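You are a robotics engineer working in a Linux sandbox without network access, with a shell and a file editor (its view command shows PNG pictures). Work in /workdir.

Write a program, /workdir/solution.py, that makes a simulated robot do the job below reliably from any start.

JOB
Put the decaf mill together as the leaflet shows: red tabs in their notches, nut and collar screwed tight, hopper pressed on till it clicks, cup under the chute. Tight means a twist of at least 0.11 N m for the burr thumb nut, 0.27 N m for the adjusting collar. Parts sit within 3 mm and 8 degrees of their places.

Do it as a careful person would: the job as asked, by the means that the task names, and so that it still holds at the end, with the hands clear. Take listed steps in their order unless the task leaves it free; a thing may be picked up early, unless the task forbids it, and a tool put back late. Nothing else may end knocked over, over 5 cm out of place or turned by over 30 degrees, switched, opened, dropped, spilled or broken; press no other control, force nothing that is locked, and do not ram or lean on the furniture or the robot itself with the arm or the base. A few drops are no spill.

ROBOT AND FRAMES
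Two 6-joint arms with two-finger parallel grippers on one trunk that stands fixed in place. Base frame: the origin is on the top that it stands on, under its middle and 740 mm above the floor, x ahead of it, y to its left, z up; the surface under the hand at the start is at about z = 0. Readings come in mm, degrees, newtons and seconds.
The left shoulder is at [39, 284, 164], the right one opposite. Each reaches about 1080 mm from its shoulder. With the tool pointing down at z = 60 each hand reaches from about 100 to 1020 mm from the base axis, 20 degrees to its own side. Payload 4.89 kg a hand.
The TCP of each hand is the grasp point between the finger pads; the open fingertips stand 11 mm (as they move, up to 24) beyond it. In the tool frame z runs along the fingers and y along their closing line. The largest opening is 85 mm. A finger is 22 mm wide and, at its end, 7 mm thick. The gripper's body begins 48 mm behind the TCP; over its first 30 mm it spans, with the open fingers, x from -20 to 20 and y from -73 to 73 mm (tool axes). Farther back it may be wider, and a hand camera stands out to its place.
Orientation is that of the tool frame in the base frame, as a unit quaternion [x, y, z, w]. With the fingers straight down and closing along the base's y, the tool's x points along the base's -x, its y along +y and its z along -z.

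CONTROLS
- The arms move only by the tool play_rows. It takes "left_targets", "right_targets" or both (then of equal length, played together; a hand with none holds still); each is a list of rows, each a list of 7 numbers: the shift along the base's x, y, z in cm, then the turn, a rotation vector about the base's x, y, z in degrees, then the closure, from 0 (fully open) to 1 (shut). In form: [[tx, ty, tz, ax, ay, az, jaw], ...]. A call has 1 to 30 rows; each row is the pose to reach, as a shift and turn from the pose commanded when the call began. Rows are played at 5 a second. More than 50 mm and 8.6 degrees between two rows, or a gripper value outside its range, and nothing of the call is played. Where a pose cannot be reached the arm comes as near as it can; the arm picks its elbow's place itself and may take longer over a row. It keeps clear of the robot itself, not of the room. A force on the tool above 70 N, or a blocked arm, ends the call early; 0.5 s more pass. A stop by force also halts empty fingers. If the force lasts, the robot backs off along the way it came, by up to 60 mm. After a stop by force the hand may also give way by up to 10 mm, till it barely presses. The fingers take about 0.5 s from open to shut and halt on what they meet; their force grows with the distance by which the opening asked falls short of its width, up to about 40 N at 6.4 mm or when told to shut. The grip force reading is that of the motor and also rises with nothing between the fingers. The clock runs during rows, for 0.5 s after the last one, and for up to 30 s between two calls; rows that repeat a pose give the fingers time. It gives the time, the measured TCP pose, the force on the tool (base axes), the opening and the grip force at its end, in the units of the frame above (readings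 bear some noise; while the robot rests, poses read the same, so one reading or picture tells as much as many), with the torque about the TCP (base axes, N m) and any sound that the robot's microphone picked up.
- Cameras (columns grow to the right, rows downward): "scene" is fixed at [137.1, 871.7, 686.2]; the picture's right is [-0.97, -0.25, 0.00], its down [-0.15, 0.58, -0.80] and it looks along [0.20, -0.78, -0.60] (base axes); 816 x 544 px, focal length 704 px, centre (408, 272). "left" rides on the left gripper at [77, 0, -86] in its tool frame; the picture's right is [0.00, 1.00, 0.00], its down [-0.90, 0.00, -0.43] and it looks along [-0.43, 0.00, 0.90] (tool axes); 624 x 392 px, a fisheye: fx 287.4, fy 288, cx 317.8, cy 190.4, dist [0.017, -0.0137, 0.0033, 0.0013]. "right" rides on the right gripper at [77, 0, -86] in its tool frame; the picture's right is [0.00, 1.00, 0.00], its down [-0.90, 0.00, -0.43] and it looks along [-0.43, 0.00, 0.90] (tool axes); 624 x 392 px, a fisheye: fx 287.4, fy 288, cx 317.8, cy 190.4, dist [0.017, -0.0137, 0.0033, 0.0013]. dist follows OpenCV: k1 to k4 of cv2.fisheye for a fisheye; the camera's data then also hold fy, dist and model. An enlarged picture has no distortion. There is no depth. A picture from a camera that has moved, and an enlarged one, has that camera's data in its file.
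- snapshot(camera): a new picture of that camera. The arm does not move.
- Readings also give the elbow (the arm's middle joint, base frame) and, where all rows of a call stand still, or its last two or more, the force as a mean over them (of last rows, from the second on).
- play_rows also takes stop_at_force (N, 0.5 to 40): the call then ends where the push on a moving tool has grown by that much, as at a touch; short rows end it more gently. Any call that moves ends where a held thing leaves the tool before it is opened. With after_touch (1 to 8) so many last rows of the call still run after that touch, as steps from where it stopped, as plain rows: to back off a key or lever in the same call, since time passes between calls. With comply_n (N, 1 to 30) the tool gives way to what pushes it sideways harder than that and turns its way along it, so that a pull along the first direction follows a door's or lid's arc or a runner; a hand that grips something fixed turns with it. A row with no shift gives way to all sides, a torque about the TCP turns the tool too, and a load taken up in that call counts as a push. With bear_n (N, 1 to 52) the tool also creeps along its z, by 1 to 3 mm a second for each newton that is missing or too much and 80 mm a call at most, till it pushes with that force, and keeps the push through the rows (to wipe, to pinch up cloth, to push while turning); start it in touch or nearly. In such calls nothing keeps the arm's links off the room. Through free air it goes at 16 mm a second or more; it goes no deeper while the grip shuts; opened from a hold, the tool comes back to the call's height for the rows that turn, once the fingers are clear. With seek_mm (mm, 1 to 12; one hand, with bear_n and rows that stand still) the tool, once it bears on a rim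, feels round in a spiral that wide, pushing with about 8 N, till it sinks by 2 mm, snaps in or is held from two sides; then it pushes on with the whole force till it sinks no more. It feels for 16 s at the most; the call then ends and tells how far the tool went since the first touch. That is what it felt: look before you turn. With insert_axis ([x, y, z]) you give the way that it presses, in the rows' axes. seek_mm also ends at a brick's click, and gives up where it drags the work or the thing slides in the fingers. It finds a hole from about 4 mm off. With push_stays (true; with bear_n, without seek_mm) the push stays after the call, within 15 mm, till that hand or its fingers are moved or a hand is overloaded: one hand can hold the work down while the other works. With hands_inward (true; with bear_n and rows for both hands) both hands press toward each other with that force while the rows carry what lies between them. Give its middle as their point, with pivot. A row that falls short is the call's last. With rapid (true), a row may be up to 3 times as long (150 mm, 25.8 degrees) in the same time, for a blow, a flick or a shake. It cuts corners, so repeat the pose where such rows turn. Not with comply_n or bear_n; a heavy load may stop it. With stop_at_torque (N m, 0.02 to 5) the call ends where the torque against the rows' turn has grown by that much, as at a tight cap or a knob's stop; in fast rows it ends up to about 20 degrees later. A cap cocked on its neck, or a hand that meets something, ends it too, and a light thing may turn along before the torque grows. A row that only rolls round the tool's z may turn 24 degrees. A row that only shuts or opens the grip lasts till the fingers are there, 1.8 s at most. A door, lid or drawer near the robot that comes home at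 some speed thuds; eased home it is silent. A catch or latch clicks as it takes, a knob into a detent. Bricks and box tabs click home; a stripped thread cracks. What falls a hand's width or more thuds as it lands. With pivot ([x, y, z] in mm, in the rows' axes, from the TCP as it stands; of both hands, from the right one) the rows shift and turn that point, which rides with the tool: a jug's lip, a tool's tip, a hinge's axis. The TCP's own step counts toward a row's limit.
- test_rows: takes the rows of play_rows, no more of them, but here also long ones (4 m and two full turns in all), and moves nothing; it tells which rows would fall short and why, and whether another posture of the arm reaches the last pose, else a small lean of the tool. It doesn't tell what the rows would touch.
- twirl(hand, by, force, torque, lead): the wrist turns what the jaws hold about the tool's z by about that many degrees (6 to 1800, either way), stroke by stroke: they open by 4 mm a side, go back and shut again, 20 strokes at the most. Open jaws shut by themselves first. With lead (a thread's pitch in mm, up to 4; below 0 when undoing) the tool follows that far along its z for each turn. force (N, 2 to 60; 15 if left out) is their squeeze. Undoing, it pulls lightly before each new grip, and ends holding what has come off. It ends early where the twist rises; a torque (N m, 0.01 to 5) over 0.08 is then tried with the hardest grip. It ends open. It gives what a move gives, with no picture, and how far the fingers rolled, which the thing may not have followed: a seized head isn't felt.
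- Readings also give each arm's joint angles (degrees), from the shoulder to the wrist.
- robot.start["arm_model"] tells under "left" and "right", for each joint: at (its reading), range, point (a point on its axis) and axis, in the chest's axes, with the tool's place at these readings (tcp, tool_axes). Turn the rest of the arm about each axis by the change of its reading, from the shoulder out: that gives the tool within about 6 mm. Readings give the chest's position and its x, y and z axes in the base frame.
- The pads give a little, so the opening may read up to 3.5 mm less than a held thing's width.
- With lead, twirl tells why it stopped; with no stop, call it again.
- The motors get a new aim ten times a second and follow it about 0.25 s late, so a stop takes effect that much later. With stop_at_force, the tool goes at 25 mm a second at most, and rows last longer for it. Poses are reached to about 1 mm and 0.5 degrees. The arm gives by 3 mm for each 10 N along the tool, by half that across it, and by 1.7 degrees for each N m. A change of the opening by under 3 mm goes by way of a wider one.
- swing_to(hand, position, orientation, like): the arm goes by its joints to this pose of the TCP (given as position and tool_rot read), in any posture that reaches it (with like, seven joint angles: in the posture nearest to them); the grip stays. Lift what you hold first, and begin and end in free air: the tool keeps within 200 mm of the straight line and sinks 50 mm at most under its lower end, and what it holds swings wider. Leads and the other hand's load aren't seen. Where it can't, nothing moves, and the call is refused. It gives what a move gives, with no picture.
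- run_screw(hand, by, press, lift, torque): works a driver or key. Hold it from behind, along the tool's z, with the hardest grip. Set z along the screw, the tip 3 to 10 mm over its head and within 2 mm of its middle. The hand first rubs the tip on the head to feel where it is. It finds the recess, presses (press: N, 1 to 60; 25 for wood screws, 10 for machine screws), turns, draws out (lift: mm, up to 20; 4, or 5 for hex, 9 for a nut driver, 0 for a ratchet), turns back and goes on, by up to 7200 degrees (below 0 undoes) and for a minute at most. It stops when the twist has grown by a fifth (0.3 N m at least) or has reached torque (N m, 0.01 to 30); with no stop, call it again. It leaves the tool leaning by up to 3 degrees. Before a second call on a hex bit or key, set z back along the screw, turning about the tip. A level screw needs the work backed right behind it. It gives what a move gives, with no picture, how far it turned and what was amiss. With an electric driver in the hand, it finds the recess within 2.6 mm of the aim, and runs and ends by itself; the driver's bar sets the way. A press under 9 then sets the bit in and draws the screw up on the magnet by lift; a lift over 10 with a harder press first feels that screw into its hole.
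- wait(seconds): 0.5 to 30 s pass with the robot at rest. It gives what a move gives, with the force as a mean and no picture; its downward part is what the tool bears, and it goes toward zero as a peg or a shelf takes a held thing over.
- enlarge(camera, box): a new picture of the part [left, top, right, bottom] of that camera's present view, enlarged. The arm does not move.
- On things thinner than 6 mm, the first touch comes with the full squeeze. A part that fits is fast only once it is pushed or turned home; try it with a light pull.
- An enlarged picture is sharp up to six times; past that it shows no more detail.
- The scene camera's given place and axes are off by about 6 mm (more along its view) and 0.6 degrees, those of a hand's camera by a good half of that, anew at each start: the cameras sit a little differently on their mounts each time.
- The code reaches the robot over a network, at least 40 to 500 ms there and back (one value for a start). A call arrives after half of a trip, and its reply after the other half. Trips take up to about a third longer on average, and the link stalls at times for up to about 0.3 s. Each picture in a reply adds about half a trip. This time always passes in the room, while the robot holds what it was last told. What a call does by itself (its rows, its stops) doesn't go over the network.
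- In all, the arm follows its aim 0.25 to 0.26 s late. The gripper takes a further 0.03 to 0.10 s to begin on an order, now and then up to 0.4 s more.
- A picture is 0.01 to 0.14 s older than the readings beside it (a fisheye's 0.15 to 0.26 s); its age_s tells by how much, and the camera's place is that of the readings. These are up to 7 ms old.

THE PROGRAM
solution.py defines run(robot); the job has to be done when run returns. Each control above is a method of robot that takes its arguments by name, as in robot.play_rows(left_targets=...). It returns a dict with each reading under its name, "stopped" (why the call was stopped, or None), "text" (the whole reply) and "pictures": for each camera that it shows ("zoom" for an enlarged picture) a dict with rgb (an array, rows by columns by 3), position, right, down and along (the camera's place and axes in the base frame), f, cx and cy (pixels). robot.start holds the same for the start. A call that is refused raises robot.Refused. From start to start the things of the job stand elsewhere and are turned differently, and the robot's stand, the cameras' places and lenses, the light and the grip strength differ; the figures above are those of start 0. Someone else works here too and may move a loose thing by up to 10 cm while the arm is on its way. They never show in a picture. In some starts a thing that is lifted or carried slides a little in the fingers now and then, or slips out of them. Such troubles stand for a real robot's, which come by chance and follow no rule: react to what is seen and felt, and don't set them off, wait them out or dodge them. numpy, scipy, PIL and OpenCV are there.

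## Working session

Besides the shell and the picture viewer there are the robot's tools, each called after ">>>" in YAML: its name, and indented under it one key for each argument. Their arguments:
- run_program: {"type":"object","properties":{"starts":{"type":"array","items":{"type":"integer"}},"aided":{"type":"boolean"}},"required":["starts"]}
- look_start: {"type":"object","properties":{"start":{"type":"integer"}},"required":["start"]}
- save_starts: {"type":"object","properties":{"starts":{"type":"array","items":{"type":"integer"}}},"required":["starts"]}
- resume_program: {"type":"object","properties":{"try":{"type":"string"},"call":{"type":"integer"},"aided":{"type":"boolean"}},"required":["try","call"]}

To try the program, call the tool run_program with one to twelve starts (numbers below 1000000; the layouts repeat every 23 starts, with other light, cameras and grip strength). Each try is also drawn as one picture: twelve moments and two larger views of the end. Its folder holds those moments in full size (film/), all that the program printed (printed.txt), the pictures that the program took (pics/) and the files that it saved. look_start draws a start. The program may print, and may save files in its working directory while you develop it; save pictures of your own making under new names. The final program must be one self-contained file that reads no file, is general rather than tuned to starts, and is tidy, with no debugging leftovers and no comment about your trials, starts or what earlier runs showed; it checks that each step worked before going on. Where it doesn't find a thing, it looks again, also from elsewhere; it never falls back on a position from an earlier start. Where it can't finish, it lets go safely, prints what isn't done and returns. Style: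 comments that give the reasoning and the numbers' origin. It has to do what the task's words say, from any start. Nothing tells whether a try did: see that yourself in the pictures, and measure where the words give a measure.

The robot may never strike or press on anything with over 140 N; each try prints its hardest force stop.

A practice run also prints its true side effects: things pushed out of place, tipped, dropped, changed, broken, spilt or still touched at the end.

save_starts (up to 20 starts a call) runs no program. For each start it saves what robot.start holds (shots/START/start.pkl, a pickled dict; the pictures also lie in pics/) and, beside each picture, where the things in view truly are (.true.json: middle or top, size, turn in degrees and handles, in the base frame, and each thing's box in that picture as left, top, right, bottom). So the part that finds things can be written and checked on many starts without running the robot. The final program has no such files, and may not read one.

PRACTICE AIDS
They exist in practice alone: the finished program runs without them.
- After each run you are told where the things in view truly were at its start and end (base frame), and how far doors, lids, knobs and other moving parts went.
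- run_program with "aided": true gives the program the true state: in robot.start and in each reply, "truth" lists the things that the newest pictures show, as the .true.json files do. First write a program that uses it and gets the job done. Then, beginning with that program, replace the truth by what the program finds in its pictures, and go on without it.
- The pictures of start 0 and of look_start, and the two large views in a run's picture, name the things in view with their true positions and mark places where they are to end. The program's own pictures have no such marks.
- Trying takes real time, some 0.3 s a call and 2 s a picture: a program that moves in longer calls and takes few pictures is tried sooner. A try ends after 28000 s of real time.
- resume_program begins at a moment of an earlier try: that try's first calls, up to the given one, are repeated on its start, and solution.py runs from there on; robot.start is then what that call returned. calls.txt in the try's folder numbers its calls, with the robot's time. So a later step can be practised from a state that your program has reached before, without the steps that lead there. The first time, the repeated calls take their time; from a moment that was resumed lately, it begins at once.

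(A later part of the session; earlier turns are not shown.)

```bash
cd /workdir; cat src/4_kin* src/5_rig*
```

```text
# ---------------------------------------------------------------------------------------------
# The arms' geometry. The robot keeps clear of itself but not of the room, so paths are checked
# here. Lengths are those of robot.start["arm_model"]; the right arm mirrors the left one.
# Joints: base, shoulder, elbow, three of the wrist.
# ---------------------------------------------------------------------------------------------

BASE = np.array([60.0, 420.0, 164.0])
UPPER_ARM, FOREARM, WRIST, HAND = 425.0, 392.0, 100.0, 242.0
UPPER_ARM_SIDE, FOREARM_SIDE, WRIST_SIDE = 138.0, 7.0, 134.0  # offsets from the base axis
MIRROR = {"left": np.array([1.0, 1, 1]), "right": np.array([1.0, -1, 1])}
# The joints' ranges less 5 degrees; the middle wrist joint also keeps off its singular 0.
LOWEST = np.array([-165.0, -90, 12, -61, 18, -170])
HIGHEST = np.array([165.0, 107, 159, 268, 162, 170])


def links(joints):
    """For rows of joint angles of a left arm: its sideways axis, joint centres and tool frames."""
    q = np.radians(np.atleast_2d(joints)).T[:, :, None]
    ahead = np.cos(q[0]) * X - np.sin(q[0]) * Y
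    side = np.sin(q[0]) * X + np.cos(q[0]) * Y

    def leaning(a):
        return np.sin(a) * ahead + np.cos(a) * Z

    elbow = BASE + UPPER_ARM * leaning(q[1])
    wrist = elbow + FOREARM * leaning(q[1] + q[2])
    pitch = q[1] + q[2] - q[3] + np.pi / 2
    neck = leaning(pitch)
    palm = wrist - WRIST_SIDE * side + WRIST * neck
    z = np.sin(q[4]) * leaning(pitch + np.pi / 2) - np.cos(q[4]) * side
    x = -np.cos(q[5]) * neck + np.sin(q[5]) * np.cross(z, neck)
    return side, elbow, wrist, palm, palm + HAND * z, np.stack([x, np.cross(z, x), z], axis=-1)


def tool_at(hand, joints):
    place, axes = (part[0] for part in links(joints)[-2:])
    flip = MIRROR[hand]
    return Pose(place * flip, flip[:, None] * axes * flip)


def joints_for(hand, tool):
    """Joint angles for a tool pose, in the posture that the arms start in; None if out of reach."""
    flip = MIRROR[hand]
    x, _, z = (flip[:, None] * tool.R * flip).T
    palm = tool.p * flip - HAND * z - BASE
    out = np.hypot(palm[0], palm[1])
    if out < WRIST_SIDE + 5:
        return None
    pan = np.arctan2(palm[1], palm[0]) + np.arcsin(WRIST_SIDE / out)
    ahead, side = np.array([np.cos(pan), np.sin(pan), 0]), np.array([-np.sin(pan), np.cos(pan), 0])
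    neck = unit(np.cross(z, side))
    r, h = (palm - WRIST * neck) @ ahead, (palm - WRIST * neck) @ Z
    cosine = (r * r + h * h - UPPER_ARM ** 2 - FOREARM ** 2) / (2 * UPPER_ARM * FOREARM)
    if abs(cosine) > 1:
        return None
    bend = np.arccos(cosine)
    lean = np.arctan2(r, h) - np.arctan2(FOREARM * np.sin(bend), UPPER_ARM + FOREARM * cosine)
    pitch = np.arctan2(neck @ ahead, neck @ Z)
    q = np.degrees([-pan, lean, bend, lean + bend - pitch + np.pi / 2, np.arccos(np.clip(-z @ side, -1, 1)),
                    np.arctan2(x @ np.cross(z, neck), -x @ neck)])
    q[0], q[3] = wrap(q[0]), wrap(q[3] - 104) + 104
    return q if np.all((q >= LOWEST) & (q <= HIGHEST)) else None


def hand_balls(gap):
    """Balls (x, y, z, radius) in the tool frame that fill the gripper and its camera."""
    tip, inner = tip_reach(gap), gap / 2
    balls = [(0, 0, -140, 41), (0, 0, -112, 40), (78, 0, -92, 23), (50, 0, -108, 14), (-36, 0, -100, 22),
             (0, 0, -68, 21)]
    for s in (-1, 1):
        balls += [(x, s * (inner + 3.5), tip - z, 3.6) for x in (-7.5, 0, 7.5) for z in (3.5, 10, 18)]
        balls += [(x, s * (inner + 7), tip - z, 7.2) for x in (-4, 4) for z in (13, 24, 34)]
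        balls += [(x, s * (inner + 8), tip - 46, 11) for x in (-9, 9)]
        balls += [(0, s * (inner + 19), tip - 50, 13), (0, s * (47 + gap / 8), tip - 72, 15),
                  (0, s * (52 + gap / 12), -84, 15), (0, s * 22, -72, 22)]
    return np.array(balls, float)


def part_balls(name, pose):
    """Two rings of balls that fill a part."""
    shape = PARTS[name].shape
    size = min(shape.radius, shape.height / 2, 12)
    centres = np.vstack([circle(shape.radius - size, z, 10) for z in (size, shape.height - size)])
    return np.column_stack([pose(centres), np.full(len(centres), 1.3 * size)])


def arm_balls(hand, joints, carried):
    """Balls that fill the arm: centres (rows of joints, balls, 3), radii, and each one's link.

    Links: 0 shoulder, 1 upper arm, 2 elbow and forearm, 3 wrist, 4 what the tool frame carries."""
    side, elbow, wrist, palm, tcp, axes = links(joints)
    base, z = BASE + 0 * side, axes[:, :, 2]
    neck = wrist - WRIST_SIDE * side
    rods = ((0, base - 120 * Z, base + 10 * Z, 64, 4),
            (0, base - 40 * side, base - 150 * side, 63, 4),
            (1, base - UPPER_ARM_SIDE * side, elbow - UPPER_ARM_SIDE * side, 56, 10),
            (2, elbow - 150 * side, elbow - 10 * side, 63, 4),
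            (2, elbow - FOREARM_SIDE * side, wrist - FOREARM_SIDE * side, 45, 10),
            (3, wrist + 12 * side, neck, 44, 4),
            (3, neck - 0.2 * (palm - neck), palm, 44, 4),
            (3, palm - 20 * z, palm + 70 * z, 43, 3))
    centres = [a[:, None] + (b - a)[:, None] * np.linspace(0, 1, n)[:, None] for _, a, b, _, n in rods]
    centres.append(tcp[:, None] + np.einsum("nij,bj->nbi", axes, carried[:, :3] * MIRROR[hand]))
    radii = np.concatenate([[r] * n for *_, r, n in rods] + [carried[:, 3]])
    link = np.concatenate([[k] * n for k, *_, n in rods] + [[4] * len(carried)])
    return np.concatenate(centres, axis=1) * MIRROR[hand], radii, link


class Block:
    """An obstacle: a box between two corners or, with a `bore`, the tube that fits in it."""

    def __init__(self, pose, low, high, bore=None):
        self.local = (pose @ Pose(np.add(low, high) / 2)).inverse()
        self.half, self.bore = np.subtract(high, low) / 2, bore

    def distance(self, points):
        """How far points are outside of it; below zero within."""
        local = self.local(points)
        q = np.abs(local) - self.half
        if self.bore is not None:
            radius = np.hypot(local[..., 0], local[..., 1])
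            q = np.stack([radius - self.half[0], self.bore - radius, q[..., 2]], axis=-1)
        return np.linalg.norm(np.maximum(q, 0), axis=-1) + np.minimum(q.max(axis=-1), 0)


def drum(pose, radius, top, foot=0, bore=-np.inf):
    return Block(pose, (-radius, -radius, foot), (radius, radius, top), bore)


# The camera mast on the trunk: foot, bracket, leaning pole and head.
MAST = [drum(Pose(), 52, 95),
        Block(Pose(), (-105, -29, 85), (70, 29, 116)),
        drum(Pose((5, 0, 110), turn(-12.5 * Y)), 22, 720),
        Block(Pose(), (-200, -70, 780), (-60, 70, 950))]
FEET = [drum(Pose((60, side * 420, 0)), 76, 40) for side in (-1, 1)]


class Rig:
    """The robot's controls, in poses of the base frame, with paths kept clear of the room."""

    ROOMY = 14  # mm kept from everything on the way; long moves end up to 3 mm off
    SHY = 18  # and so much more from the big links, or the robot's own guard stops the arm short
    DRAWN_IN = np.array([0.0, -25, 100, 75, 90, 0])  # joint angles of an arm at rest

    def __init__(self, robot):
        self.robot, self.now = robot, robot.start
        self.jaw = {hand: float(np.clip(1 - self.gap(hand) / 85, 0, 1)) for hand in HANDS}
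        self.held = dict.fromkeys(HANDS)  # a part's name and its pose in the tool frame
        self.room = {}  # name: list of Blocks
        self.floor = 0.0  # the wrist and hand stay above this height
        self.mounts = {hand: Pose() for hand in HANDS}  # true camera, seen from the stated one
        self.lens = {hand: robot.start["pictures"][hand] for hand in HANDS}
        self.camera = {hand: self.tool(hand).inverse() @ camera_pose(self.lens[hand]) for hand in HANDS}
        self.random = np.random.default_rng(0)
        self.at_rest = True
        self.latched = False  # by ear: the hopper snaps as its catch takes, and pops as it lets go

    # --- readings

    def tool(self, hand):
        return Pose(self.now[hand + "_position"], Rotation.from_quat(self.now[hand + "_tool_rot"]).as_matrix())

    def joints(self, hand):
        return np.delete(np.array(self.now[hand + "_joint angles"], float), 2)  # the third is a dummy

    def gap(self, hand):
        return float(self.now[hand + "_finger_gap"])

    def force(self, hand):
        return np.array(self.now[hand + "_force"], float)

    def call(self, control, **arguments):
        """Work a control; gives the reason for a stop, or None."""
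        try:
            self.now = getattr(self.robot, control)(**arguments)
        except self.robot.Refused as refusal:
            raise Trouble(f"{control} was refused: {refusal}") from refusal
        self.at_rest = control == "wait"
        for sound in re.findall("snap|pop", str(self.now.get("heard"))):
            self.latched = sound == "snap"
        if "left the tool" in (self.now["stopped"] or ""):
            raise Trouble("it slipped out of the fingers")
        return self.now["stopped"]

    # --- pictures

    def aiming(self, hand, point, R, distance, up=0.0, right=0.0):
        """The tool pose that has `point` on the camera's axis, or so many degrees off it."""
        return Pose(point - R @ self.camera[hand](distance * (turn(up * X + right * Y) @ Z)), R)

    def rest(self):
        """A picture is 0.2 s older than its readings, and after a move the arm still settles."""
        if not self.at_rest:
            self.call("wait", seconds=0.5)

    def enlarge(self, hand, box):
        self.rest()
        box = np.clip(np.round(box), 0, [624, 392, 624, 392]).astype(int).tolist()
        data = self.robot.enlarge(camera=hand, box=box)["pictures"]["zoom"]
        # The camera's place and the TCP's are read with biases of their own, up to a millimetre
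        # apart, so all goes by the TCP's. The camera's axes, though, come with more digits.
        tool = Pose(self.tool(hand).p, camera_pose(data).R @ self.camera[hand].R.T)
        return Picture({**data, "position": tool(self.camera[hand].p)}, hand, self.mounts, tool, self.gap(hand))

    def photo(self, hand, point, radius):
        """An enlarged picture of the ball of this radius round a point."""
        q = (self.tool(hand) @ self.camera[hand] @ self.mounts[hand]).inverse()(point)
        lens = self.lens[hand]
        off_axis = np.arctan2(np.hypot(q[0], q[1]), q[2])  # the fisheye is equidistant to 1 %
        middle = np.array([lens["cx"], lens["cy"]]) + lens["f"] * off_axis * unit(q[:2])
        half = np.clip(lens["f"] * np.arctan(radius / norm(q)), 48, 150)  # 48: no more detail below
        middle = np.clip(middle, half, np.array([624, 392]) - half)
        return self.enlarge(hand, np.concatenate([middle - half, middle + half]))

    # --- moves

    def rows(self, hand, start, poses):
        return {hand + "_targets": [[*((pose.p - start.p) / 10).tolist(), *turn_of(pose.R @ start.R.T).tolist(), self.jaw[hand]]
                                    for pose in poses]}

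    def allows(self, hand, poses):
        """Whether the robot's own guard would let the tool through these poses."""
        return "every row is in reach" in self.robot.test_rows(**self.rows(hand, self.tool(hand), poses))["text"]

    def play(self, hand, poses, **options):
        """Run through tool poses; gives the reason for a stop, or None."""
        poses = [self.tool(hand), *poses]
        for first in range(1, len(poses), 30):
            if self.call("play_rows", **self.rows(hand, poses[first - 1], poses[first:first + 30]), **options):
                break
        return self.now["stopped"]

    def line(self, hand, goal, step=20.0, degrees=6.0, **options):
        """Go straight to a pose, `step` mm or `degrees` a row (rows are 0.2 s)."""
        start = self.tool(hand)
        count = int(np.ceil(max(norm(goal.p - start.p) / step, norm(turn_of(goal.R @ start.R.T)) / degrees, 1)))
        return self.play(hand, [start.toward(goal, k / count) for k in range(1, count + 1)], **options)

    def glide(self, hand, goal, step=20.0, **options):
        """A line through what should be free air."""
        stopped = self.line(hand, goal, step, **options)
        if stopped or norm(self.tool(hand).p - goal.p) > 6:
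            raise Trouble(f"the {hand} hand was held up on its way ({stopped or 'out of reach'})")

    def settle(self, hand, goal):
        """Each move ends up to a millimetre off, so correct by the readings, ever more gently."""
        for attempt in range(5):
            tool = self.tool(hand)
            off = (goal.p - tool.p) @ goal.R
            if norm(off * [1, 1, 0.5]) < 0.55 + 0.15 * attempt and norm(turn_of(goal.R @ tool.R.T)) < 0.6:
                return
            self.glide(hand, tool.toward(goal, 0.5 if attempt else 0.9), step=4)

    def grip(self, hand, opening):
        self.jaw[hand] = float(np.clip(1 - opening / 85, 0, 1))
        self.play(hand, [self.tool(hand)])

    def bear(self, hand, force, poses, **options):
        """Bear straight down through these poses, and then take the load off again."""
        self.play(hand, poses, bear_n=force, insert_axis=[0, 0, -1], **options)
        # The arm has given way: by 3 mm for 10 N along the tool, and by half that across it.
        tool = self.tool(hand)
        self.play(hand, [tool.shifted(tool.R @ (self.force(hand) @ tool.R * [0.15, 0.15, 0.3]))])

    def open_wide(self, hand):
        if self.gap(hand) < 80 and not self.held[hand]:
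            self.rise(hand)
            self.grip(hand, 85)

    # --- paths

    def fence(self, ahead):
        """Keep the arms short of a wall ahead, and on the right within 250 mm of the arm's base."""
        self.room["walls"] = [Block(Pose(), (ahead, -3000, -100), (3000, 3000, 3000)),
                              Block(Pose(), (-3000, -3000, -100), (3000, -670, 3000))]

    def carried(self, hand):
        """Balls, in the tool frame, that fill the hand and what it holds."""
        balls = hand_balls(self.gap(hand))
        return np.vstack([balls, part_balls(*self.held[hand])]) if self.held[hand] else balls

    def clearance(self, hand, joints, carried=None, ignore=(), partner=True, floor=None):
        """For rows of joint angles, the least distance (mm) to the room, the robot and itself."""
        carried = self.carried(hand) if carried is None else carried
        centres, radii, link = arm_balls(hand, joints, carried)
        least = self._apart(centres, radii, link >= 3, centres, radii + self.SHY, link <= 1)
        least = np.minimum(least, self._apart(centres, radii, link == 4, centres, radii, link == 2))
        balls, size, of = arm_balls(other(hand), self.joints(other(hand)), self.carried(other(hand)))
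        counted = (of >= 0) if partner else np.arange(len(of)) < 4  # its first four cannot make way
        least = np.minimum(least, self._apart(centres, radii + self.SHY / 2 * (link <= 2), link >= 0,
                                              balls, size + self.SHY * (of <= 2), counted))
        floor = self.floor if floor is None else floor
        floors = np.where(radii > 8, max(floor, BOARD_BOX[1][2]), floor)  # only the fingertips go lower than a board
        least = np.minimum(least, (centres[:, :, 2] - radii - floors)[:, link > 1].min(axis=1))
        moving, size = centres[:, link > 0], radii[link > 0]
        for block in MAST + FEET + [b for name, blocks in self.room.items() if name not in ignore for b in blocks]:
            least = np.minimum(least, (block.distance(moving) - size).min(axis=1))
        # Rows can only steer the arm while its wrist is well ahead of the base's axis.
        side, _, _, palm = links(joints)[:4]
        return np.minimum(least, np.sum((palm - BASE) * np.cross(side, Z), axis=1) - 70)

    @staticmethod
    def _apart(a, size_a, of_a, b, size_b, of_b):
        a, b = a[:, of_a], b[:, of_b]
        squares = (a * a).sum(-1)[:, :, None] + (b * b).sum(-1)[:, None] - 2 * a @ b.transpose(0, 2, 1)
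        return (np.sqrt(np.maximum(squares, 0)) - size_a[of_a][:, None] - size_b[of_b]).min(axis=(1, 2))

    def rate(self, hand, tools, **conditions):
        """The clearance of each tool pose; far below zero for those out of reach."""
        found = [joints_for(hand, tool) for tool in tools]
        reached = [k for k, q in enumerate(found) if q is not None]
        least = np.full(len(tools), -999.0)
        for first in range(0, len(reached), 200):
            batch = reached[first:first + 200]
            least[batch] = self.clearance(hand, np.array([found[k] for k in batch]), **conditions)
        return least

    def effort(self, hand, tools):
        """How far the joints have to turn, in all, to each of these reachable poses."""
        return np.abs([joints_for(hand, tool) for tool in tools] - self.joints(hand)) @ [1, 1, 1, 0.5, 0.5, 0.4]

    def find_path(self, hand, goal, partner=True):
        """Joint waypoints to `goal`: direct, else over the top, else by two growing trees."""
        start = self.joints(hand)
        near_ends = np.minimum(self.clearance(hand, np.array([start, goal]), partner=partner), self.ROOMY) - 1

        def free(a, b):
            way = np.linspace(a, b, int(np.abs(b - a) @ [1, 1, 0.8, 0.4, 0.4, 0.15] / 1.2) + 2)
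            # Near an end that is itself tight, ask for no more room than that end has.
            needed = [room + 0.7 * np.abs(way - end)[:, :5].max(axis=1) for room, end in zip(near_ends, (start, goal))]
            return np.all(self.clearance(hand, way, partner=partner) >= np.minimum(np.minimum(*needed), self.ROOMY - 1))

        def raised(joints, height):
            tool = tool_at(hand, joints)
            high = joints_for(hand, tool.shifted(Z * max(height - tool.p[2], 0)))
            return joints if high is None else high

        def shortened(path):
            short = [path[0]]
            while len(path) > 1:
                path = path[next(k for k in range(len(path) - 1, 0, -1) if k == 1 or free(path[0], path[k])):]
                short.append(path[0])
            return short

        for height in (0, 150, 240, 330, 420):
            path = [start, raised(start, height), raised(goal, height), goal]
            if all(free(a, b) for a, b in zip(path, path[1:])):
                return shortened(path)
        trees = [[[start]], [[goal]]]  # each entry is a whole path from its root
        low = np.maximum(np.minimum(start, goal) - [50, 50, 50, 70, 25, 40], LOWEST)
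        high = np.minimum(np.maximum(start, goal) + [50, 30, 30, 50, 25, 40], HIGHEST)
        for k in range(700):
            target = self.random.uniform(low, high)
            branch = min(trees[k % 2], key=lambda path: norm(path[-1] - target))
            target = branch[-1] + (target - branch[-1]) * min(1, self.random.uniform(10, 60) / norm(target - branch[-1]))
            if free(branch[-1], target):
                trees[k % 2].append(branch + [target])
                facing = min(trees[1 - k % 2], key=lambda path: norm(path[-1] - target))
                if free(facing[-1], target):
                    path = branch + [target] + facing[::-1]
                    return shortened(path[::-1] if k % 2 else path)
        raise NoWay(f"no clear path for the {hand} arm")

    def follow(self, hand, path, speed):
        """Play joint waypoints as rows of at most `speed` mm, easing in and out of each leg."""
        poses, true_start = [], self.tool(hand)
        for a, b in zip(path, path[1:]):
            fine = [tool_at(hand, q) for q in np.linspace(a, b, 25)]
            effort = np.cumsum([0] + [max(norm(v.p - u.p) / speed, norm(turn_of(v.R @ u.R.T)) / 7.5,
                                          np.abs(b - a)[:4].max() / 24 / 7.0, 1e-6) for u, v in zip(fine, fine[1:])])
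            count = int(np.ceil(effort[-1])) + 1
            strides = np.array([0.5] + [1] * (count - 2) + [0.5])
            shares = np.interp(np.cumsum(strides) / strides.sum() * effort[-1], effort, np.linspace(0, 1, 25))
            poses += [tool_at(hand, a + share * (b - a)) for share in shares]
        slip = true_start.p - tool_at(hand, path[0]).p  # the joints read to 0.1 degree only
        stopped = self.play(hand, [pose.shifted(slip) for pose in poses])
        if stopped or norm(self.tool(hand).p - poses[-1].p) > 12:
            raise Trouble(f"the {hand} arm did not get where it was sent ({stopped})")

    def make_way(self, hand, tools):
        """Park the other arm, by the smallest move, where it leaves these tool poses free."""
        idle = other(hand)
        wanted = [q for q in (joints_for(hand, tool) for tool in tools) if q is not None]
        centres, radii, _ = arm_balls(hand, np.array(wanted), self.carried(hand))
        centres, radii = centres.reshape(1, -1, 3), np.tile(radii, len(wanted))

        def room_left(joints):
            balls, size, link = arm_balls(idle, joints, self.carried(idle))
            return self._apart(balls, size, link >= 0, centres, radii, radii > 0)

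        present = self.joints(idle)
        enough = min(65, 0.9 * min(np.hypot(*(centres[0] - BASE * MIRROR[idle])[:, :2].T) - radii - 64))
        if room_left(present)[0] >= enough:
            return
        # Postures with the tool pointing down: an easy one, a drawn-in one and two upright ones.
        parks = np.array([(pan, lean, bend, lean + bend, 90, np.clip(present[5], -90, 90))
                          for pan in range(-150, 151, 15) for lean, bend in ((-15, 95), (-35, 105), (-25, 60), (-5, 25))],
                         float)
        parks = parks[self.clearance(idle, parks) > 30]
        left = np.array([room_left(park)[0] for park in parks])
        cost = np.abs(parks - present) @ [1, 0.5, 0.5, 0, 0, 0] + 20 * np.maximum(enough - left, 0)
        cost += 300 * (parks[:, 0] < -80)  # there the shoulder swings out beyond what has been looked at
        for park in parks[np.argsort(cost)[:3]]:
            try:
                return self.follow(idle, self.find_path(idle, park), 42)
            except NoWay:
                continue
        raise NoWay(f"the {idle} arm cannot get out of the way")

    def lifted(self, hand, tool):
        """The pose straight above, at which all that the hand carries is at travelling height."""
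        balls = self.carried(hand)
        return tool.shifted(Z * max(self.floor + self.ROOMY + 1 - np.min(tool(balls[:, :3])[:, 2] - balls[:, 3]), 0))

    def rise(self, hand):
        """Go up to travelling height, or as far as the robot's guard allows."""
        above = self.lifted(hand, self.tool(hand))
        if above.p[2] > self.tool(hand).p[2] + 4 and self.line(hand, above):
            raise Trouble(f"the {hand} hand was held up on its way up")

    def withdraw(self, hand):
        """Draw the arm in, high up on its own side."""
        self.rise(hand)
        try:
            path = self.find_path(hand, self.DRAWN_IN)
        except NoWay:  # the other arm bars the way: have it clear the one that would else be open
            path = self.find_path(hand, self.DRAWN_IN, partner=False)
            self.make_way(hand, [tool_at(hand, q) for a, b in zip(path, path[1:]) for q in np.linspace(a, b, 12)])
            path = self.find_path(hand, self.DRAWN_IN)
        self.follow(hand, path, 30)

    def travel(self, hand, goal, then=()):
        """Go to a tool pose by a clear path; `then` are poses that are to be free afterwards.

        Below travelling height the hand goes only straight up, or feels its way straight down."""
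        above = self.lifted(hand, goal)
        joints = joints_for(hand, above)
        if joints is None:
            raise Trouble(f"a pose is out of the {hand} arm's reach")
        self.rise(hand)
        for crowded in (False, True):
            try:
                self.make_way(hand, [above, goal, *then])
                path = self.find_path(hand, joints)
                break
            except NoWay:
                if crowded:
                    raise
                self.withdraw(hand)  # with the arms close together, each may block the other
        self.follow(hand, path, 30 if self.held[hand] else 42)
        if above.p[2] > goal.p[2] + 1:
            self.glide(hand, goal, stop_at_force=6)
```

```bash
cd /workdir; cat src/7_job* | head -420
```

```text
# ---------------------------------------------------------------------------------------------
# The job. Each part is looked at, taken, brought over the mill, set in, driven home, let go of
# and looked at again. Whatever goes wrong on the way raises Trouble, and the step starts afresh.
# ---------------------------------------------------------------------------------------------

# Height of the foot where the thread takes, its pitch, and the twist to end with: a third or
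# more above what the task calls tight (0.11 and 0.27 N m). Both threads are right-handed.
THREADS = {"nut": (164, 1.25, 0.17), "collar": (133, 2.0, 0.36)}
TRIES = 14  # for each part; one that lies upside down takes three
SEARCHES = 3  # a part that so many whole searches do not find is given up
LEAN_OVER, LEAN_UNDER = 58, 36  # how far the hand can lean at the table, its camera over or under it


class Grasp:
    """A hand that closes on a part to `width`; `local` is the tool's pose in the part's frame.

    Gripped askew, a part may turn between the pads till it is only `least` wide."""

    def __init__(self, hand, local, width, merit, least=np.inf):
        self.hand, self.local, self.width, self.merit = hand, local, width, merit
        self.opening, self.least = min(width + 12, 85), min(width, least)

    def cramped(self, shape):
        """Whether the part would meet the links or the palm before the pads meet it."""
        points, boxes = self.local.inverse()(shape.hull)[:, None], finger_boxes(self.width)
        return np.all((points > boxes[:, 0] + 3) & (points < boxes[:, 1] - 3), axis=-1).any()

    def on(self, part, ground):
        """The tool's pose, and by how much it had to be drawn back to clear the blocks of the ground."""
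        tool = part @ self.local
        tips = np.vstack([tool([(x, side * (gap / 2 + y), tip_reach(gap)) for x in (-11, 0, 11) for y in (-1, 9)
                                for side in (-1, 1)]) for gap in (self.width, self.opening)])
        backs = np.arange(0, 30, 0.5)
        clear = np.min([block.distance(tips - backs[:, None, None] * tool.axis).min(axis=1) for block in ground], axis=0)
        back = min(backs[clear >= 1.4], default=backs[-1])
        return tool.shifted(-back * tool.axis), back


class Job:
    def __init__(self, robot):
        self.rig = Rig(robot)
        self.scene = Scene(self.rig)
        self.failed = []  # hand and tool pose of grasps that led to trouble
        self.hand, self.grasp = None, None  # the hand at work, and its latest grasp
        self.unsure = False  # after any trouble, things may no longer be where they were seen
        self.handled = False  # whether the part in question has been touched yet
        self.lost_at_mill = False  # and whether it was over the mill when that went wrong

    def run(self):
        for name, part in PARTS.items():
            if not self.persist(name):
                break  # the parts after it would cover its place
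            print(f"{part.title}: in place")
            for _ in range(3):
                if "hopper" in self.scene.fitted and not self.rig.latched:
                    with contextlib.suppress(Trouble):
                        self.click_again()
        for hand in HANDS:
            with contextlib.suppress(Trouble):
                self.rig.withdraw(hand)
        missing = [part.title for name, part in PARTS.items() if name not in self.scene.fitted]
        if "hopper" in self.scene.fitted and not self.rig.latched:
            missing.append("the hopper's click")
        print("Not done: " + ", ".join(missing) if missing else "The mill is put together.")

    def persist(self, name):
        """Work at a part till it is in place; gives whether it is."""
        self.failed, self.handled, self.lost_at_mill = [], False, False
        searches = 0
        for _ in range(TRIES):
            try:
                if self.mount(name):
                    return True
            except Trouble as trouble:
                print(f"{PARTS[name].title}: {trouble}")
                self.unsure = True
                self.recover()
                searches += isinstance(trouble, Unseen)
                if searches == SEARCHES:
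                    break
        return False

    def mount(self, name):
        """Gives True when the part is in place, False if it has only been freed or turned over so far."""
        scene = self.scene
        if self.unsure or name not in scene.at:
            scene.seek(name, self.handled, self.lost_at_mill)
            self.unsure = False
        try:
            lay = self.take(name)
        except Crowded:
            self.move_neighbour(name)
            return False
        if angle(lay.axis, Z) > STANDING:
            self.lift()
            self.set_down()
            return False
        if name == "cup":
            self.lift()
            self.serve()
        else:
            if not (self.begun(name, lay) and self.goes_in(name)):
                self.lift()
                self.set_in(name)
            self.drive_home(name)
        self.let_go()
        # The clear hopper hardly shows on the mill, but its click says that it is in its place.
        if not (name == "hopper" or scene.inspect(self.hand, name) or scene.inspect(other(self.hand), name)):
            raise Trouble("it is not seen to sit in its place")
        scene.fitted.append(name)
        scene.note_mill(scene.mill)
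        return True

    def move_neighbour(self, name):
        """Take away the loose part that is nearest to one that no hand can get at."""
        at = self.scene.at
        hull = at[name](PARTS[name].shape.hull)
        gap, nearest = min(((self.rig.room[near][0].distance(hull).min(), near) for near in at if near != name),
                           default=(np.inf, None))
        if gap > 35:  # a finger and its links need no more
            raise Trouble("no hand can get at it")
        self.take(nearest)
        self.lift()
        self.set_down()

    def begun(self, name, pose):
        """Whether a part is on its way into its place, so that it must not be pulled at."""
        off = pose.p - self.scene.place_of(name).p
        return norm(off[:2]) < 3 and angle(pose.axis, Z) < 6 and pose.p[2] < PARTS[name].entry - 1.5

    def recover(self):
        """Empty the hand, without dropping what it holds, and bring it up into free air."""
        rig, hand = self.rig, self.hand
        if hand is None:
            return
        self.lost_at_mill = self.handled and norm((rig.tool(hand).p - self.scene.mill.p)[:2]) < 130
        for attempt in range(4):
            with contextlib.suppress(Trouble):
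                rig.call("wait", seconds=1.0)  # for what has fallen to come to rest
                if rig.held[hand] and rig.gap(hand) > self.grasp.least - 5 and attempt < 3:
                    name, pose = rig.held[hand][0], rig.tool(hand) @ rig.held[hand][1]
                    if attempt == 2:  # no free spot can be reached: down, till it rests on something
                        rig.line(hand, rig.tool(hand).shifted(-Z * pose.p[2]), 4, stop_at_force=3)
                    elif not self.begun(name, pose):
                        self.lift()
                        return self.set_down()
                return self.let_go()

    # --- taking a part

    def ways_to_grip(self, name, hand):
        """Grasps for a part that stands."""
        part, grasps = PARTS[name], []
        # Next to the mill the hand must lean away from it, and with the cup away from the chute.
        # Next to a board's edge it helps to grip with one side of the pads.
        styles = [(0, 0), (0, 5), (0, -5), (14, 6), (-14, -6), (28, 6), (-28, -6), (42, 6), (-42, -6)]
        for lean, aside in [(lean, 0) for lean in (18, 30, 45, 60, -30, -45, -60)] if name == "cup" else styles:
            R = DOWN @ turn(-lean * Y)
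            crossing = (part.tips + (11 - abs(aside)) * abs(np.sin(np.radians(lean))) * (name != "cup")) * Z
            grip = Pose(crossing - R @ (aside, 0, tip_reach(part.width)), R)
            merit = -abs(lean) / 5 - abs(aside) / 2
            if name == "cup":
                grip = grip.shifted(10 * (Z + grip.axis))
                merit += self.cup_route(hand, grip)[0]
            # The ring is best held with a tab toward the camera, which can then check its turn.
            grasps += [Grasp(hand, turned @ grip, part.width, merit + 5 * abs(turned.R[1, 0]) * (name == "ring"))
                       for turned in spun(range(0, 360, 15))]
        return grasps

    def ways_to_pick_up(self, name, hand):
        """Grasps for a part that has fallen over.

        It is turned back about the closing line, so the tool leans away from where the top is to
        go. Where there is no room for that, any other grasp can at least take it to a free spot."""
        part, pose, grasps = PARTS[name], self.scene.at[name], []
        needed, hull = self.turning_over(name, pose.axis), pose(part.shape.hull)
        flat = pose(part.waist)[2] - hull[:, 2].min() < 0.7 * part.shape.radius
        for skew, lean, side in itertools.product(range(0, 360, 15), (0, 15, 27, 36, 46, 56), (0, 180)):
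            R = turn((heading(pose.axis) + skew) * Z) @ turn(lean * Y) @ upright(side)
            across = (hull - pose(part.waist)) @ R[:, 1]
            width = np.ptp(across)
            # Leaning pads reach a part that lies flat with their lower side.
            aside = 6 * np.sign(R[2, 0]) * (lean > 20 and flat)
            local = (aside, (across.min() + across.max()) / 2, min(part.shape.radius / 3, 8) - tip_reach(width))
            tool = pose.inverse() @ Pose(pose(part.waist) + R @ local, R)
            if skew == 0 or pose.axis[2] < -0.97 and abs(R[:, 1] @ pose.axis) < 0.06:
                turned = min(lean + (LEAN_OVER if side else LEAN_UNDER), needed)
                grasps.append(Grasp(hand, tool, 2 * part.shape.radius, turned - needed - abs(lean - needed / 2) / 10))
            elif width < 81:
                merit = -needed - lean / 10 - 10 * abs(np.sin(np.radians(2 * skew)))
                grasps.append(Grasp(hand, tool, width, merit, least=min(part.shape.height, 2 * part.shape.radius)))
        return [grasp for grasp in grasps if not grasp.cramped(part.shape)]

    @staticmethod
    def turning_over(name, axis):
        """How far a fallen part is turned in one go: it falls the last 15 degrees by itself. One
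        that is upside down is laid on its side first, unless it is too flat to lie there."""
        shape = PARTS[name].shape
        return min(angle(axis, Z) - 15, 80 if shape.height > 1.15 * shape.radius else 112)

    def approach(self, name, tool):
        """Poses on the way to a grasp: over it, where the last picture is taken, and at it."""
        clear = tip_reach(0) + 4 - np.min((self.scene.at[name](PARTS[name].shape.hull) - tool.p) @ tool.axis)
        poses = [tool.shifted(-back * tool.axis) for back in (clear + 16, clear, clear / 2, 0)]
        return [poses[0].shifted(Z * rise) for rise in (70, 35)] + poses

    def ground(self, name):
        """What the fingertips must stay off. In its place, a part leaves them less room than the
        blocks would ask for, but enough."""
        pose = self.scene.at[name]
        return self.scene.slabs() if pose.p[2] < 100 or self.begun(name, pose) else self.scene.solids()

    def choose_grasp(self, name, preferred=None):
        """The grasp that best combines its own merit with room, depth and a wrist in mid range."""
        rig, part, pose, ground = self.rig, PARTS[name], self.scene.at[name], self.ground(name)
        ways = self.ways_to_pick_up if angle(pose.axis, Z) > STANDING else self.ways_to_grip
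        grasps = [grasp for hand in HANDS for grasp in ways(name, hand)]
        for grasp in grasps:
            grasp.merit += 2 * np.tanh(pose.p[1] * MIRROR[grasp.hand][1] / 100) + 5 * (grasp.hand == preferred) - sum(
                8 * np.exp(-norm(turn_of(pose.R @ grasp.local.R @ R.T)) / 40) for hand, R in self.failed if hand == grasp.hand)
        best, chosen = -np.inf, None
        for grasp in sorted(grasps, key=lambda grasp: -grasp.merit):
            if grasp.merit <= best:
                break
            tool, back = grasp.on(pose, ground)
            merit = grasp.merit - 25 * back / (part.shape.height - part.tips)
            if merit > best and back < 0.6 * (part.shape.height - part.tips):
                room = rig.rate(grasp.hand, self.approach(name, tool) + [tool.shifted(45 * Z), tool.shifted(90 * Z)],
                                carried=hand_balls(grasp.opening), partner=False, floor=-15,
                                ignore=(name, "stack") if pose.p[2] > 100 else (name,)).min()
                merit += min(room - 10, 0) - abs(joints_for(grasp.hand, tool)[5]) / 60 if room > 1 else -np.inf
                best, chosen = (merit, grasp) if merit > best else (best, chosen)
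        if chosen is None:
            raise Crowded("no hand can get at it")
        return chosen

    def take(self, name):
        """Close a hand on the part, where it lies; gives its pose."""
        rig, scene, pictures, hand = self.rig, self.scene, {}, None
        for attempt in range(9):
            grasp = self.choose_grasp(name, hand)
            self.hand = hand = grasp.hand
            if hand not in pictures:  # a hand goes only by what its own camera has seen
                pictures[hand] = scene.examine(hand, name)
                continue
            self.grasp, way = grasp, self.approach(name, grasp.on(scene.at[name], self.ground(name))[0])
            self.failed.append((hand, way[0].R))
            rig.travel(hand, way[0], way)
            rig.grip(hand, grasp.opening)
            # The hand may come down 2 mm off, so it wants that much room from the guard, if it is to be had.
            if rig.allows(hand, way + [way[-1].shifted(off) for off in circle(2 * (attempt < 5), 0, 4)]):
                break
        else:
            raise Trouble("the arm cannot get down to it")
        rig.glide(hand, way[2], stop_at_force=6)
        scene.confirm(hand, name, pictures[hand])
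        pose = scene.at[name]
        tool = grasp.on(pose, self.ground(name))[0]
        over = self.approach(name, tool)[3]
        rig.glide(hand, over, 8)
        rig.settle(hand, over)
        self.handled = True
        if rig.line(hand, tool, 4, stop_at_force=5):
            if norm(rig.tool(hand).p - tool.p) > 3.5:
                raise Trouble("the fingers met something on the way down")
            tool = rig.tool(hand).shifted(-1.2 * tool.axis)  # they touch the ground
        rig.settle(hand, tool)
        rig.grip(hand, 0)
        if not grasp.least - 3.5 < rig.gap(hand) < grasp.width + 3.5:
            raise Trouble(f"the fingers closed to {rig.gap(hand):.0f} mm, not {grasp.width:.0f}")
        held = rig.tool(hand).inverse() @ pose
        if abs(held.axis[1]) < 0.3:  # the pads centre the part between them and set it square
            held = held.turned(swing(held.axis, held.axis * [1, 0, 1]), held(PARTS[name].middle))
            held = Pose(held.p * [1, 0, 1], held.R)
        rig.held[hand] = name, held
        scene.forget(name)
        return pose

    def lift(self):
        """Raise the held part straight up, clear of the table's things, or of the mill if it is over that."""
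        rig, hand = self.rig, self.hand
        tool = rig.tool(hand)
        foot = (tool @ rig.held[hand][1]).p
        local = self.scene.mill.inverse()(foot)
        if foot[2] > 100 and norm(local[:2]) < 80:
            rig.glide(hand, tool.shifted(Z * max(self.scene.top() + 22 - foot[2], 1)), 8, stop_at_force=12)
        elif foot[2] < 70 and norm(local[:2] - (HOLDER, 0)) < 24:  # from under the chute
            rig.glide(hand, tool.shifted(Z * (PARTS["cup"].seat + RIDGE + 3 - foot[2])), 4)
            rig.glide(hand, rig.tool(hand).shifted(self.scene.mill.R[:, 0] * (HOLDER + 30 - local[0])), 8)
        else:
            rig.glide(hand, tool.shifted(12 * Z), 6)
        rig.rise(hand)

    def look_in_hand(self):
        """See how the part sits in the fingers: as it was gripped, unless another pose, slid or
        swung between the pads, fits clearly better."""
        rig, hand = self.rig, self.hand
        name, held = rig.held[hand]
        part = PARTS[name]
        picture = rig.photo(hand, (rig.tool(hand) @ held)(part.middle), part.shape.span + 10)
        tool = picture.tool
        found = fit([picture], part.shape, tool @ held, [2, 2, 2, 1.5, 1.5, 0.01], (1.5, 1, 0.6))
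        pads = Z * (tip_reach(rig.gap(hand)) - 6)
        stances = [tool @ held.turned(turn(swung * Y), pads) for swung in range(-30, 31, 3)]
        slides = np.array([(x, 0, z) for x in np.arange(-8, 8.1, 0.8) for z in np.arange(-6, 12.1, 1.5)]) @ tool.R.T
        for _, pose in best_places([picture], part.shape, stances, slides, 0.7, 3, 2):
            slid = fit([picture], part.shape, pose, [2, 2, 2, 2, 2, 0.01], (1.5, 1, 0.6))
            found = slid if slid.support > found.support + 0.08 else found
        if found.support < 0.8 * part.shape.clear:
            raise Trouble("it is not seen in the fingers")
        seen = tool.inverse() @ (name == "ring" and with_tabs_seen([picture], found.pose) or found.pose)
        # One picture places it to a millimetre, and so did its grasp: where they agree, take the mean.
        agree = norm(seen.p - held.p) < 2.5 and norm(turn_of(seen.R @ held.R.T)) < 2
        rig.held[hand] = name, held.toward(seen, 0.5) if agree else seen

    @staticmethod
    def way_out(tool):
        return [tool.shifted(rise * Z - 25 * tool.axis) for rise in (0, 35, 70)]

    def let_go(self):
        """Open a little and draw the fingers back into free air."""
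        rig, hand = self.rig, self.hand
        held, rig.held[hand] = rig.held[hand], None
        rig.grip(hand, min(max(rig.gap(hand), self.grasp.width if self.grasp else 0) + 8, 85))
        tool = rig.tool(hand)
        if tool.p[2] < rig.floor:
            rig.line(hand, self.way_out(tool)[0], 8)
        elif self.scene.mill and norm((tool.p - self.scene.mill.p)[:2]) < 80:
            top = max(self.scene.top(), (tool @ held[1]).p[2] + PARTS[held[0]].shape.height if held else 0)
            rig.glide(hand, tool.shifted(Z * max(top + 45 - tool.p[2], 1)), 8)
        rig.rise(hand)

    def free_spot(self, tool, size):
        """A roomy, level spot nearby for a part of this size. `tool` is the tool's pose when the
        part rests on the origin; gives its pose at the spot."""
        rig, scene, hand = self.rig, self.scene, self.hand
        spots, rim = scene.on_ground(grid((330, 0, 0), (210, 350), 35)), circle(size + 18, 0, 12)
        spots = spots[[np.ptp(scene.on_ground(spot + rim)[:, 2]) == 0 and spot[2] < 10 for spot in spots]]
        space = np.min([block.distance(spots + 5 * Z) for block in MAST + FEET + sum(rig.room.values(), [])], axis=0)
        merit = np.minimum(space, 130) - np.linalg.norm(spots - rig.tool(hand).p, axis=1) / 10
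        ranked = [spots[k] for k in np.argsort(-merit) if space[k] > size + 15]
        for enough in (14, 4):
            for spot in ranked:
                options = [Pose(spot) @ turned @ tool for turned in spun(range(0, 360, 30))]
                room = np.min([rig.rate(hand, [option.shifted(rise * Z) for option in options], partner=False, floor=-20,
                                        carried=hand_balls(rig.gap(hand) + 8)) for rise in (0, 50, 110)], axis=0)
                if room.max() > enough:
                    options = list(itertools.compress(options, room > enough))
                    return options[np.argmin(rig.effort(hand, options))]
        raise Trouble("there is no free spot to put it down")

    def set_down(self):
        """Put the held part on a free spot of the table, turned toward upright as far as the
        hand can lean."""
        rig, scene, hand = self.rig, self.scene, self.hand
        name, held = rig.held[hand]
        part, tool = PARTS[name], rig.tool(hand)
        level = swing(tool.R[:, 1], tool.R[:, 1] * [1, 1, 0]) @ tool.R
        axis = level @ held.axis
        most = self.turning_over(name, axis) if angle(axis, Z) > STANDING else angle(axis, Z)
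        ways = [turn(sign * share * level[:, 1]) @ level for share in np.linspace(0, most, 12) for sign in (-1, 1)]
        R = min((R for R in ways if angle(R[:, 2], -Z) < 1 + (LEAN_OVER if R[2, 0] > 0 else LEAN_UNDER) or R is ways[0]),
                key=lambda R: angle(R @ held.axis, Z) + angle(R[:, 2], -Z) / 20)
        goal = self.free_spot(Pose(part.shape.resting(R @ held.axis).p - R @ held.p, R), part.shape.span)
        rig.travel(hand, goal.shifted(16 * Z), [goal])
        rig.line(hand, goal.shifted(-8 * Z), 2, stop_at_force=3)
        pose = rig.tool(hand) @ held
        self.let_go()
        settled = Z if angle(pose.axis, Z) < 75 else unit(pose.axis * [1, 1, 0])
        scene.note(name, part.shape.resting(settled).shifted(scene.on_ground(pose(part.middle)[None])[0]))

    # --- at the mill

    def foot(self):
        """Where the held part's foot is, in the mill's frame."""
        return (self.scene.mill.inverse() @ self.rig.tool(self.hand) @ self.rig.held[self.hand][1]).p

    def tool_for(self, foot, spin):
        """The tool pose that holds the part upright, with its foot at this place of the mill's frame."""
        return self.scene.mill @ Pose(foot, turn(spin * Z)) @ self.rig.held[self.hand][1].inverse()

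    def set_in(self, name):
        """Lower the part into its place till it rests there, or on the start of its thread."""
        rig, scene, hand, part = self.rig, self.scene, self.hand, PARTS[name]
        height = scene.top() + 24
        for _ in range(3):
            # From 55 mm aside the camera looks past the part, nearly straight down on the seat.
            spins = np.array([0, 180]) if name == "ring" else np.arange(0, 360, 15)
            overs = [self.tool_for(height * Z, spin) for spin in spins]
            views = [over.shifted(15 * Z - 55 * unit(over.R[:, 0] * [1, 1, 0])) for over in overs]
            room = np.min([rig.rate(hand, tools, partner=False, ignore=("stack",)) for tools in
                           (overs, views, [self.tool_for(part.entry * Z, spin) for spin in spins])], axis=0)
            if room.max() < 3:
                raise Trouble("it cannot be brought over the mill as it is held")
            # With the wrist near the middle of its range, it can turn both ways.
            best = np.argmax([min(clear, 16) - abs(joints_for(hand, over)[5]) / 30 if clear >= 3 else -99
                              for clear, over in zip(room, overs)])
            spin = spins[best]
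            rig.travel(hand, views[best], [turned for way in (-90, 0, 90) for turned in [self.tool_for(part.seat * Z, spin + way)]])
            scene.look_at_mill(hand)
            rig.glide(hand, self.tool_for(height * Z, spin), 15)
            self.look_in_hand()
            if self.lower(name, spin):
                return
            self.lift()
        raise Trouble("it does not go into its place")

    def press(self, force, rows=8, **options):
        """Bear straight down; gives how far the part sank."""
        before = self.foot()[2]
        self.rig.bear(self.hand, force, [self.rig.tool(self.hand)] * rows, **options)
        return before - self.foot()[2]

    def holds(self):
        """Whether the part withstands a light pull: 5 mm up would take some 15 N."""
        return bool(self.rig.line(self.hand, self.rig.tool(self.hand).shifted(5 * Z), 1, stop_at_force=4))

    def goes_in(self, name):
```

```bash
cd /workdir; sed -n 420,530p src/7_job.py
```

```text
    def goes_in(self, name):
        """Bear down lightly till the part sinks no more; is it then where it should be?"""
        part = PARTS[name]
        goal = THREADS[name][0] if name in THREADS else part.seat + 3 * (name == "hopper")
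        while self.press(7, int(np.clip(8 + self.foot()[2] - goal, 8, 30))) > 1 and self.foot()[2] > goal + 1:
            pass
        # A part that has missed its fit stands 4 mm too high at least; a threaded one only 2 to 3.
        return part.seat - 3.5 < self.foot()[2] < goal + 2.3 and (name not in THREADS or self.holds())

    def lower(self, name, spin):
        rig, hand, part = self.rig, self.hand, PARTS[name]
        if self.foot()[2] > 172 and part.entry < 160:  # a wide part first passes over the shaft
            rig.glide(hand, self.tool_for(171 * Z, spin), 8, stop_at_force=8)
        rig.line(hand, self.tool_for((part.entry + 4) * Z, spin), 5, stop_at_force=8)
        if self.foot()[2] > part.entry + 7:
            return False
        rig.settle(hand, self.tool_for((part.entry + 4) * Z, spin))
        if name == "lid":  # at 3 mm a second, as a knock on its rim unlatches the hopper
            rig.line(hand, self.tool_for((part.seat - 1) * Z, spin), 0.6, stop_at_force=2)
        if self.goes_in(name):
            return True
        self.press(9, seek_mm=3)
        for way in (5, -10, 15, -20) if name == "ring" else ():  # its tabs may rest beside their notches
            if self.foot()[2] > part.seat + 2.3:
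                tool, foot = rig.tool(hand), self.scene.mill(self.foot())
                rig.bear(hand, 5, [tool.turned(turn(degrees * Z), foot) for degrees in np.linspace(0, way, abs(way))])
        return self.goes_in(name)

    def drive_home(self, name):
        if name in THREADS:
            self.screw(name)
        for force in (12, 18, 24) if name in ("hopper", "lid") else ():
            if not self.rig.latched:
                self.press(force)
        if name == "hopper" and not self.rig.latched:
            raise Trouble("it does not click home")

    def click_again(self):
        """A push from aside can unlatch the hopper. Press it home with the fingertips: on its rim
        or, shut, on the knob of its lid."""
        rig, scene = self.rig, self.scene
        opening = 0 if "lid" in scene.fitted else 68
        place = scene.mill.p + Z * (scene.top() + tip_reach(opening) + 12)
        hand, tool = max(((hand, Pose(place, upright(yaw))) for hand in HANDS for yaw in range(0, 360, 30)), key=lambda pair:
                         min(rig.rate(pair[0], [pair[1]], partner=False, ignore=("stack",))[0], 25) + (pair[0] == self.hand))
        rig.travel(hand, tool.shifted(30 * Z), [tool])
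        rig.grip(hand, opening)
        rig.glide(hand, tool, 8, stop_at_force=5)
        rig.settle(hand, tool)
        rig.bear(hand, 13, [rig.tool(hand)] * 14)
        rig.glide(hand, tool.shifted(30 * Z), 8)

    def screw(self, name):
        rig, hand, part = self.rig, self.hand, PARTS[name]
        start, pitch, torque = THREADS[name]
        tool = rig.tool(hand)
        # The wrist turns about its own axis, which must be the thread's; else grip the part anew.
        true = Pose([*self.scene.mill.p[:2], self.foot()[2] + part.tips + tip_reach(part.width)],
                    swing(tool.axis, -Z) @ tool.R)
        if norm(true.p - tool.p) > 1.8 or angle(tool.axis, -Z) > 2:
            rig.grip(hand, part.width + 10)
            rig.glide(hand, true, 3)
            rig.settle(hand, true)
        for _ in range(int((start - part.seat) / pitch / 2) + 3):
            stopped = rig.call("twirl", hand=hand, by=720, force=25, torque=torque, lead=pitch)
            rig.jaw[hand] = 1 - rig.gap(hand) / 85
            if "rose to the torque" in (stopped or ""):
                return
        raise Trouble("it does not come tight")

    # --- the cup

    def cup_route(self, hand, grip):
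        """The best way to bring the cup under the chute, with the tool at `grip` in the cup's frame:
        its merit, the cup's spin, and the places in the mill's frame that its foot passes.

        It comes down beside the chute and goes in 3 mm over the holder's ridge, which is 5 mm under
        the chute's lip."""
        home, routes, tools = np.array([HOLDER, 0, PARTS["cup"].seat]), [], []
        over = home + (RIDGE + 3) * Z
        for aside, entry in itertools.product(range(-60, 61, 15), ((112, 0), (104, 30), (104, -30), (82, 46), (82, -46))):
            spin, way = aside - heading(-grip.axis), np.array([(*entry, 120), (*entry, 70), (*entry, over[2]), over, home])
            routes.append((-(abs(aside) + abs(entry[1])) / 40, spin, way))
            tools += [self.scene.mill @ Pose(foot, turn(spin * Z)) @ grip for foot in way]
            tools += self.way_out(tools[-1])
        room = self.rig.rate(hand, tools, carried=hand_balls(PARTS["cup"].width + 8), partner=False, floor=0,
                             ignore=("cup",)).reshape(len(routes), -1).min(axis=1)
        return max(((merit + min(clear, 8) if clear > 1 else -np.inf, spin, way)
                    for (merit, spin, way), clear in zip(routes, room)), key=lambda route: route[0])

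    def serve(self):
        rig, scene, hand = self.rig, self.scene, self.hand
        scene.look_at_holder(hand)
        self.look_in_hand()
        merit, spin, way = self.cup_route(hand, rig.held[hand][1].inverse())
        if merit == -np.inf:
            raise Trouble("it cannot be brought under the chute as it is held")
        rig.travel(hand, self.tool_for(way[0], spin), [self.tool_for(foot, spin) for foot in way])
        self.look_in_hand()
        for foot in way[1:4]:
            rig.glide(hand, self.tool_for(foot, spin), 5, stop_at_force=6)
        rig.settle(hand, self.tool_for(way[3], spin))
        rig.line(hand, self.tool_for(way[4] - 4 * Z, spin), 1.5, stop_at_force=3)
        if self.foot()[2] > way[4][2] + 0.7 * RIDGE:  # it stands on the ridge
            self.press(8, seek_mm=4)


def run(robot):
    Job(robot).run()
```

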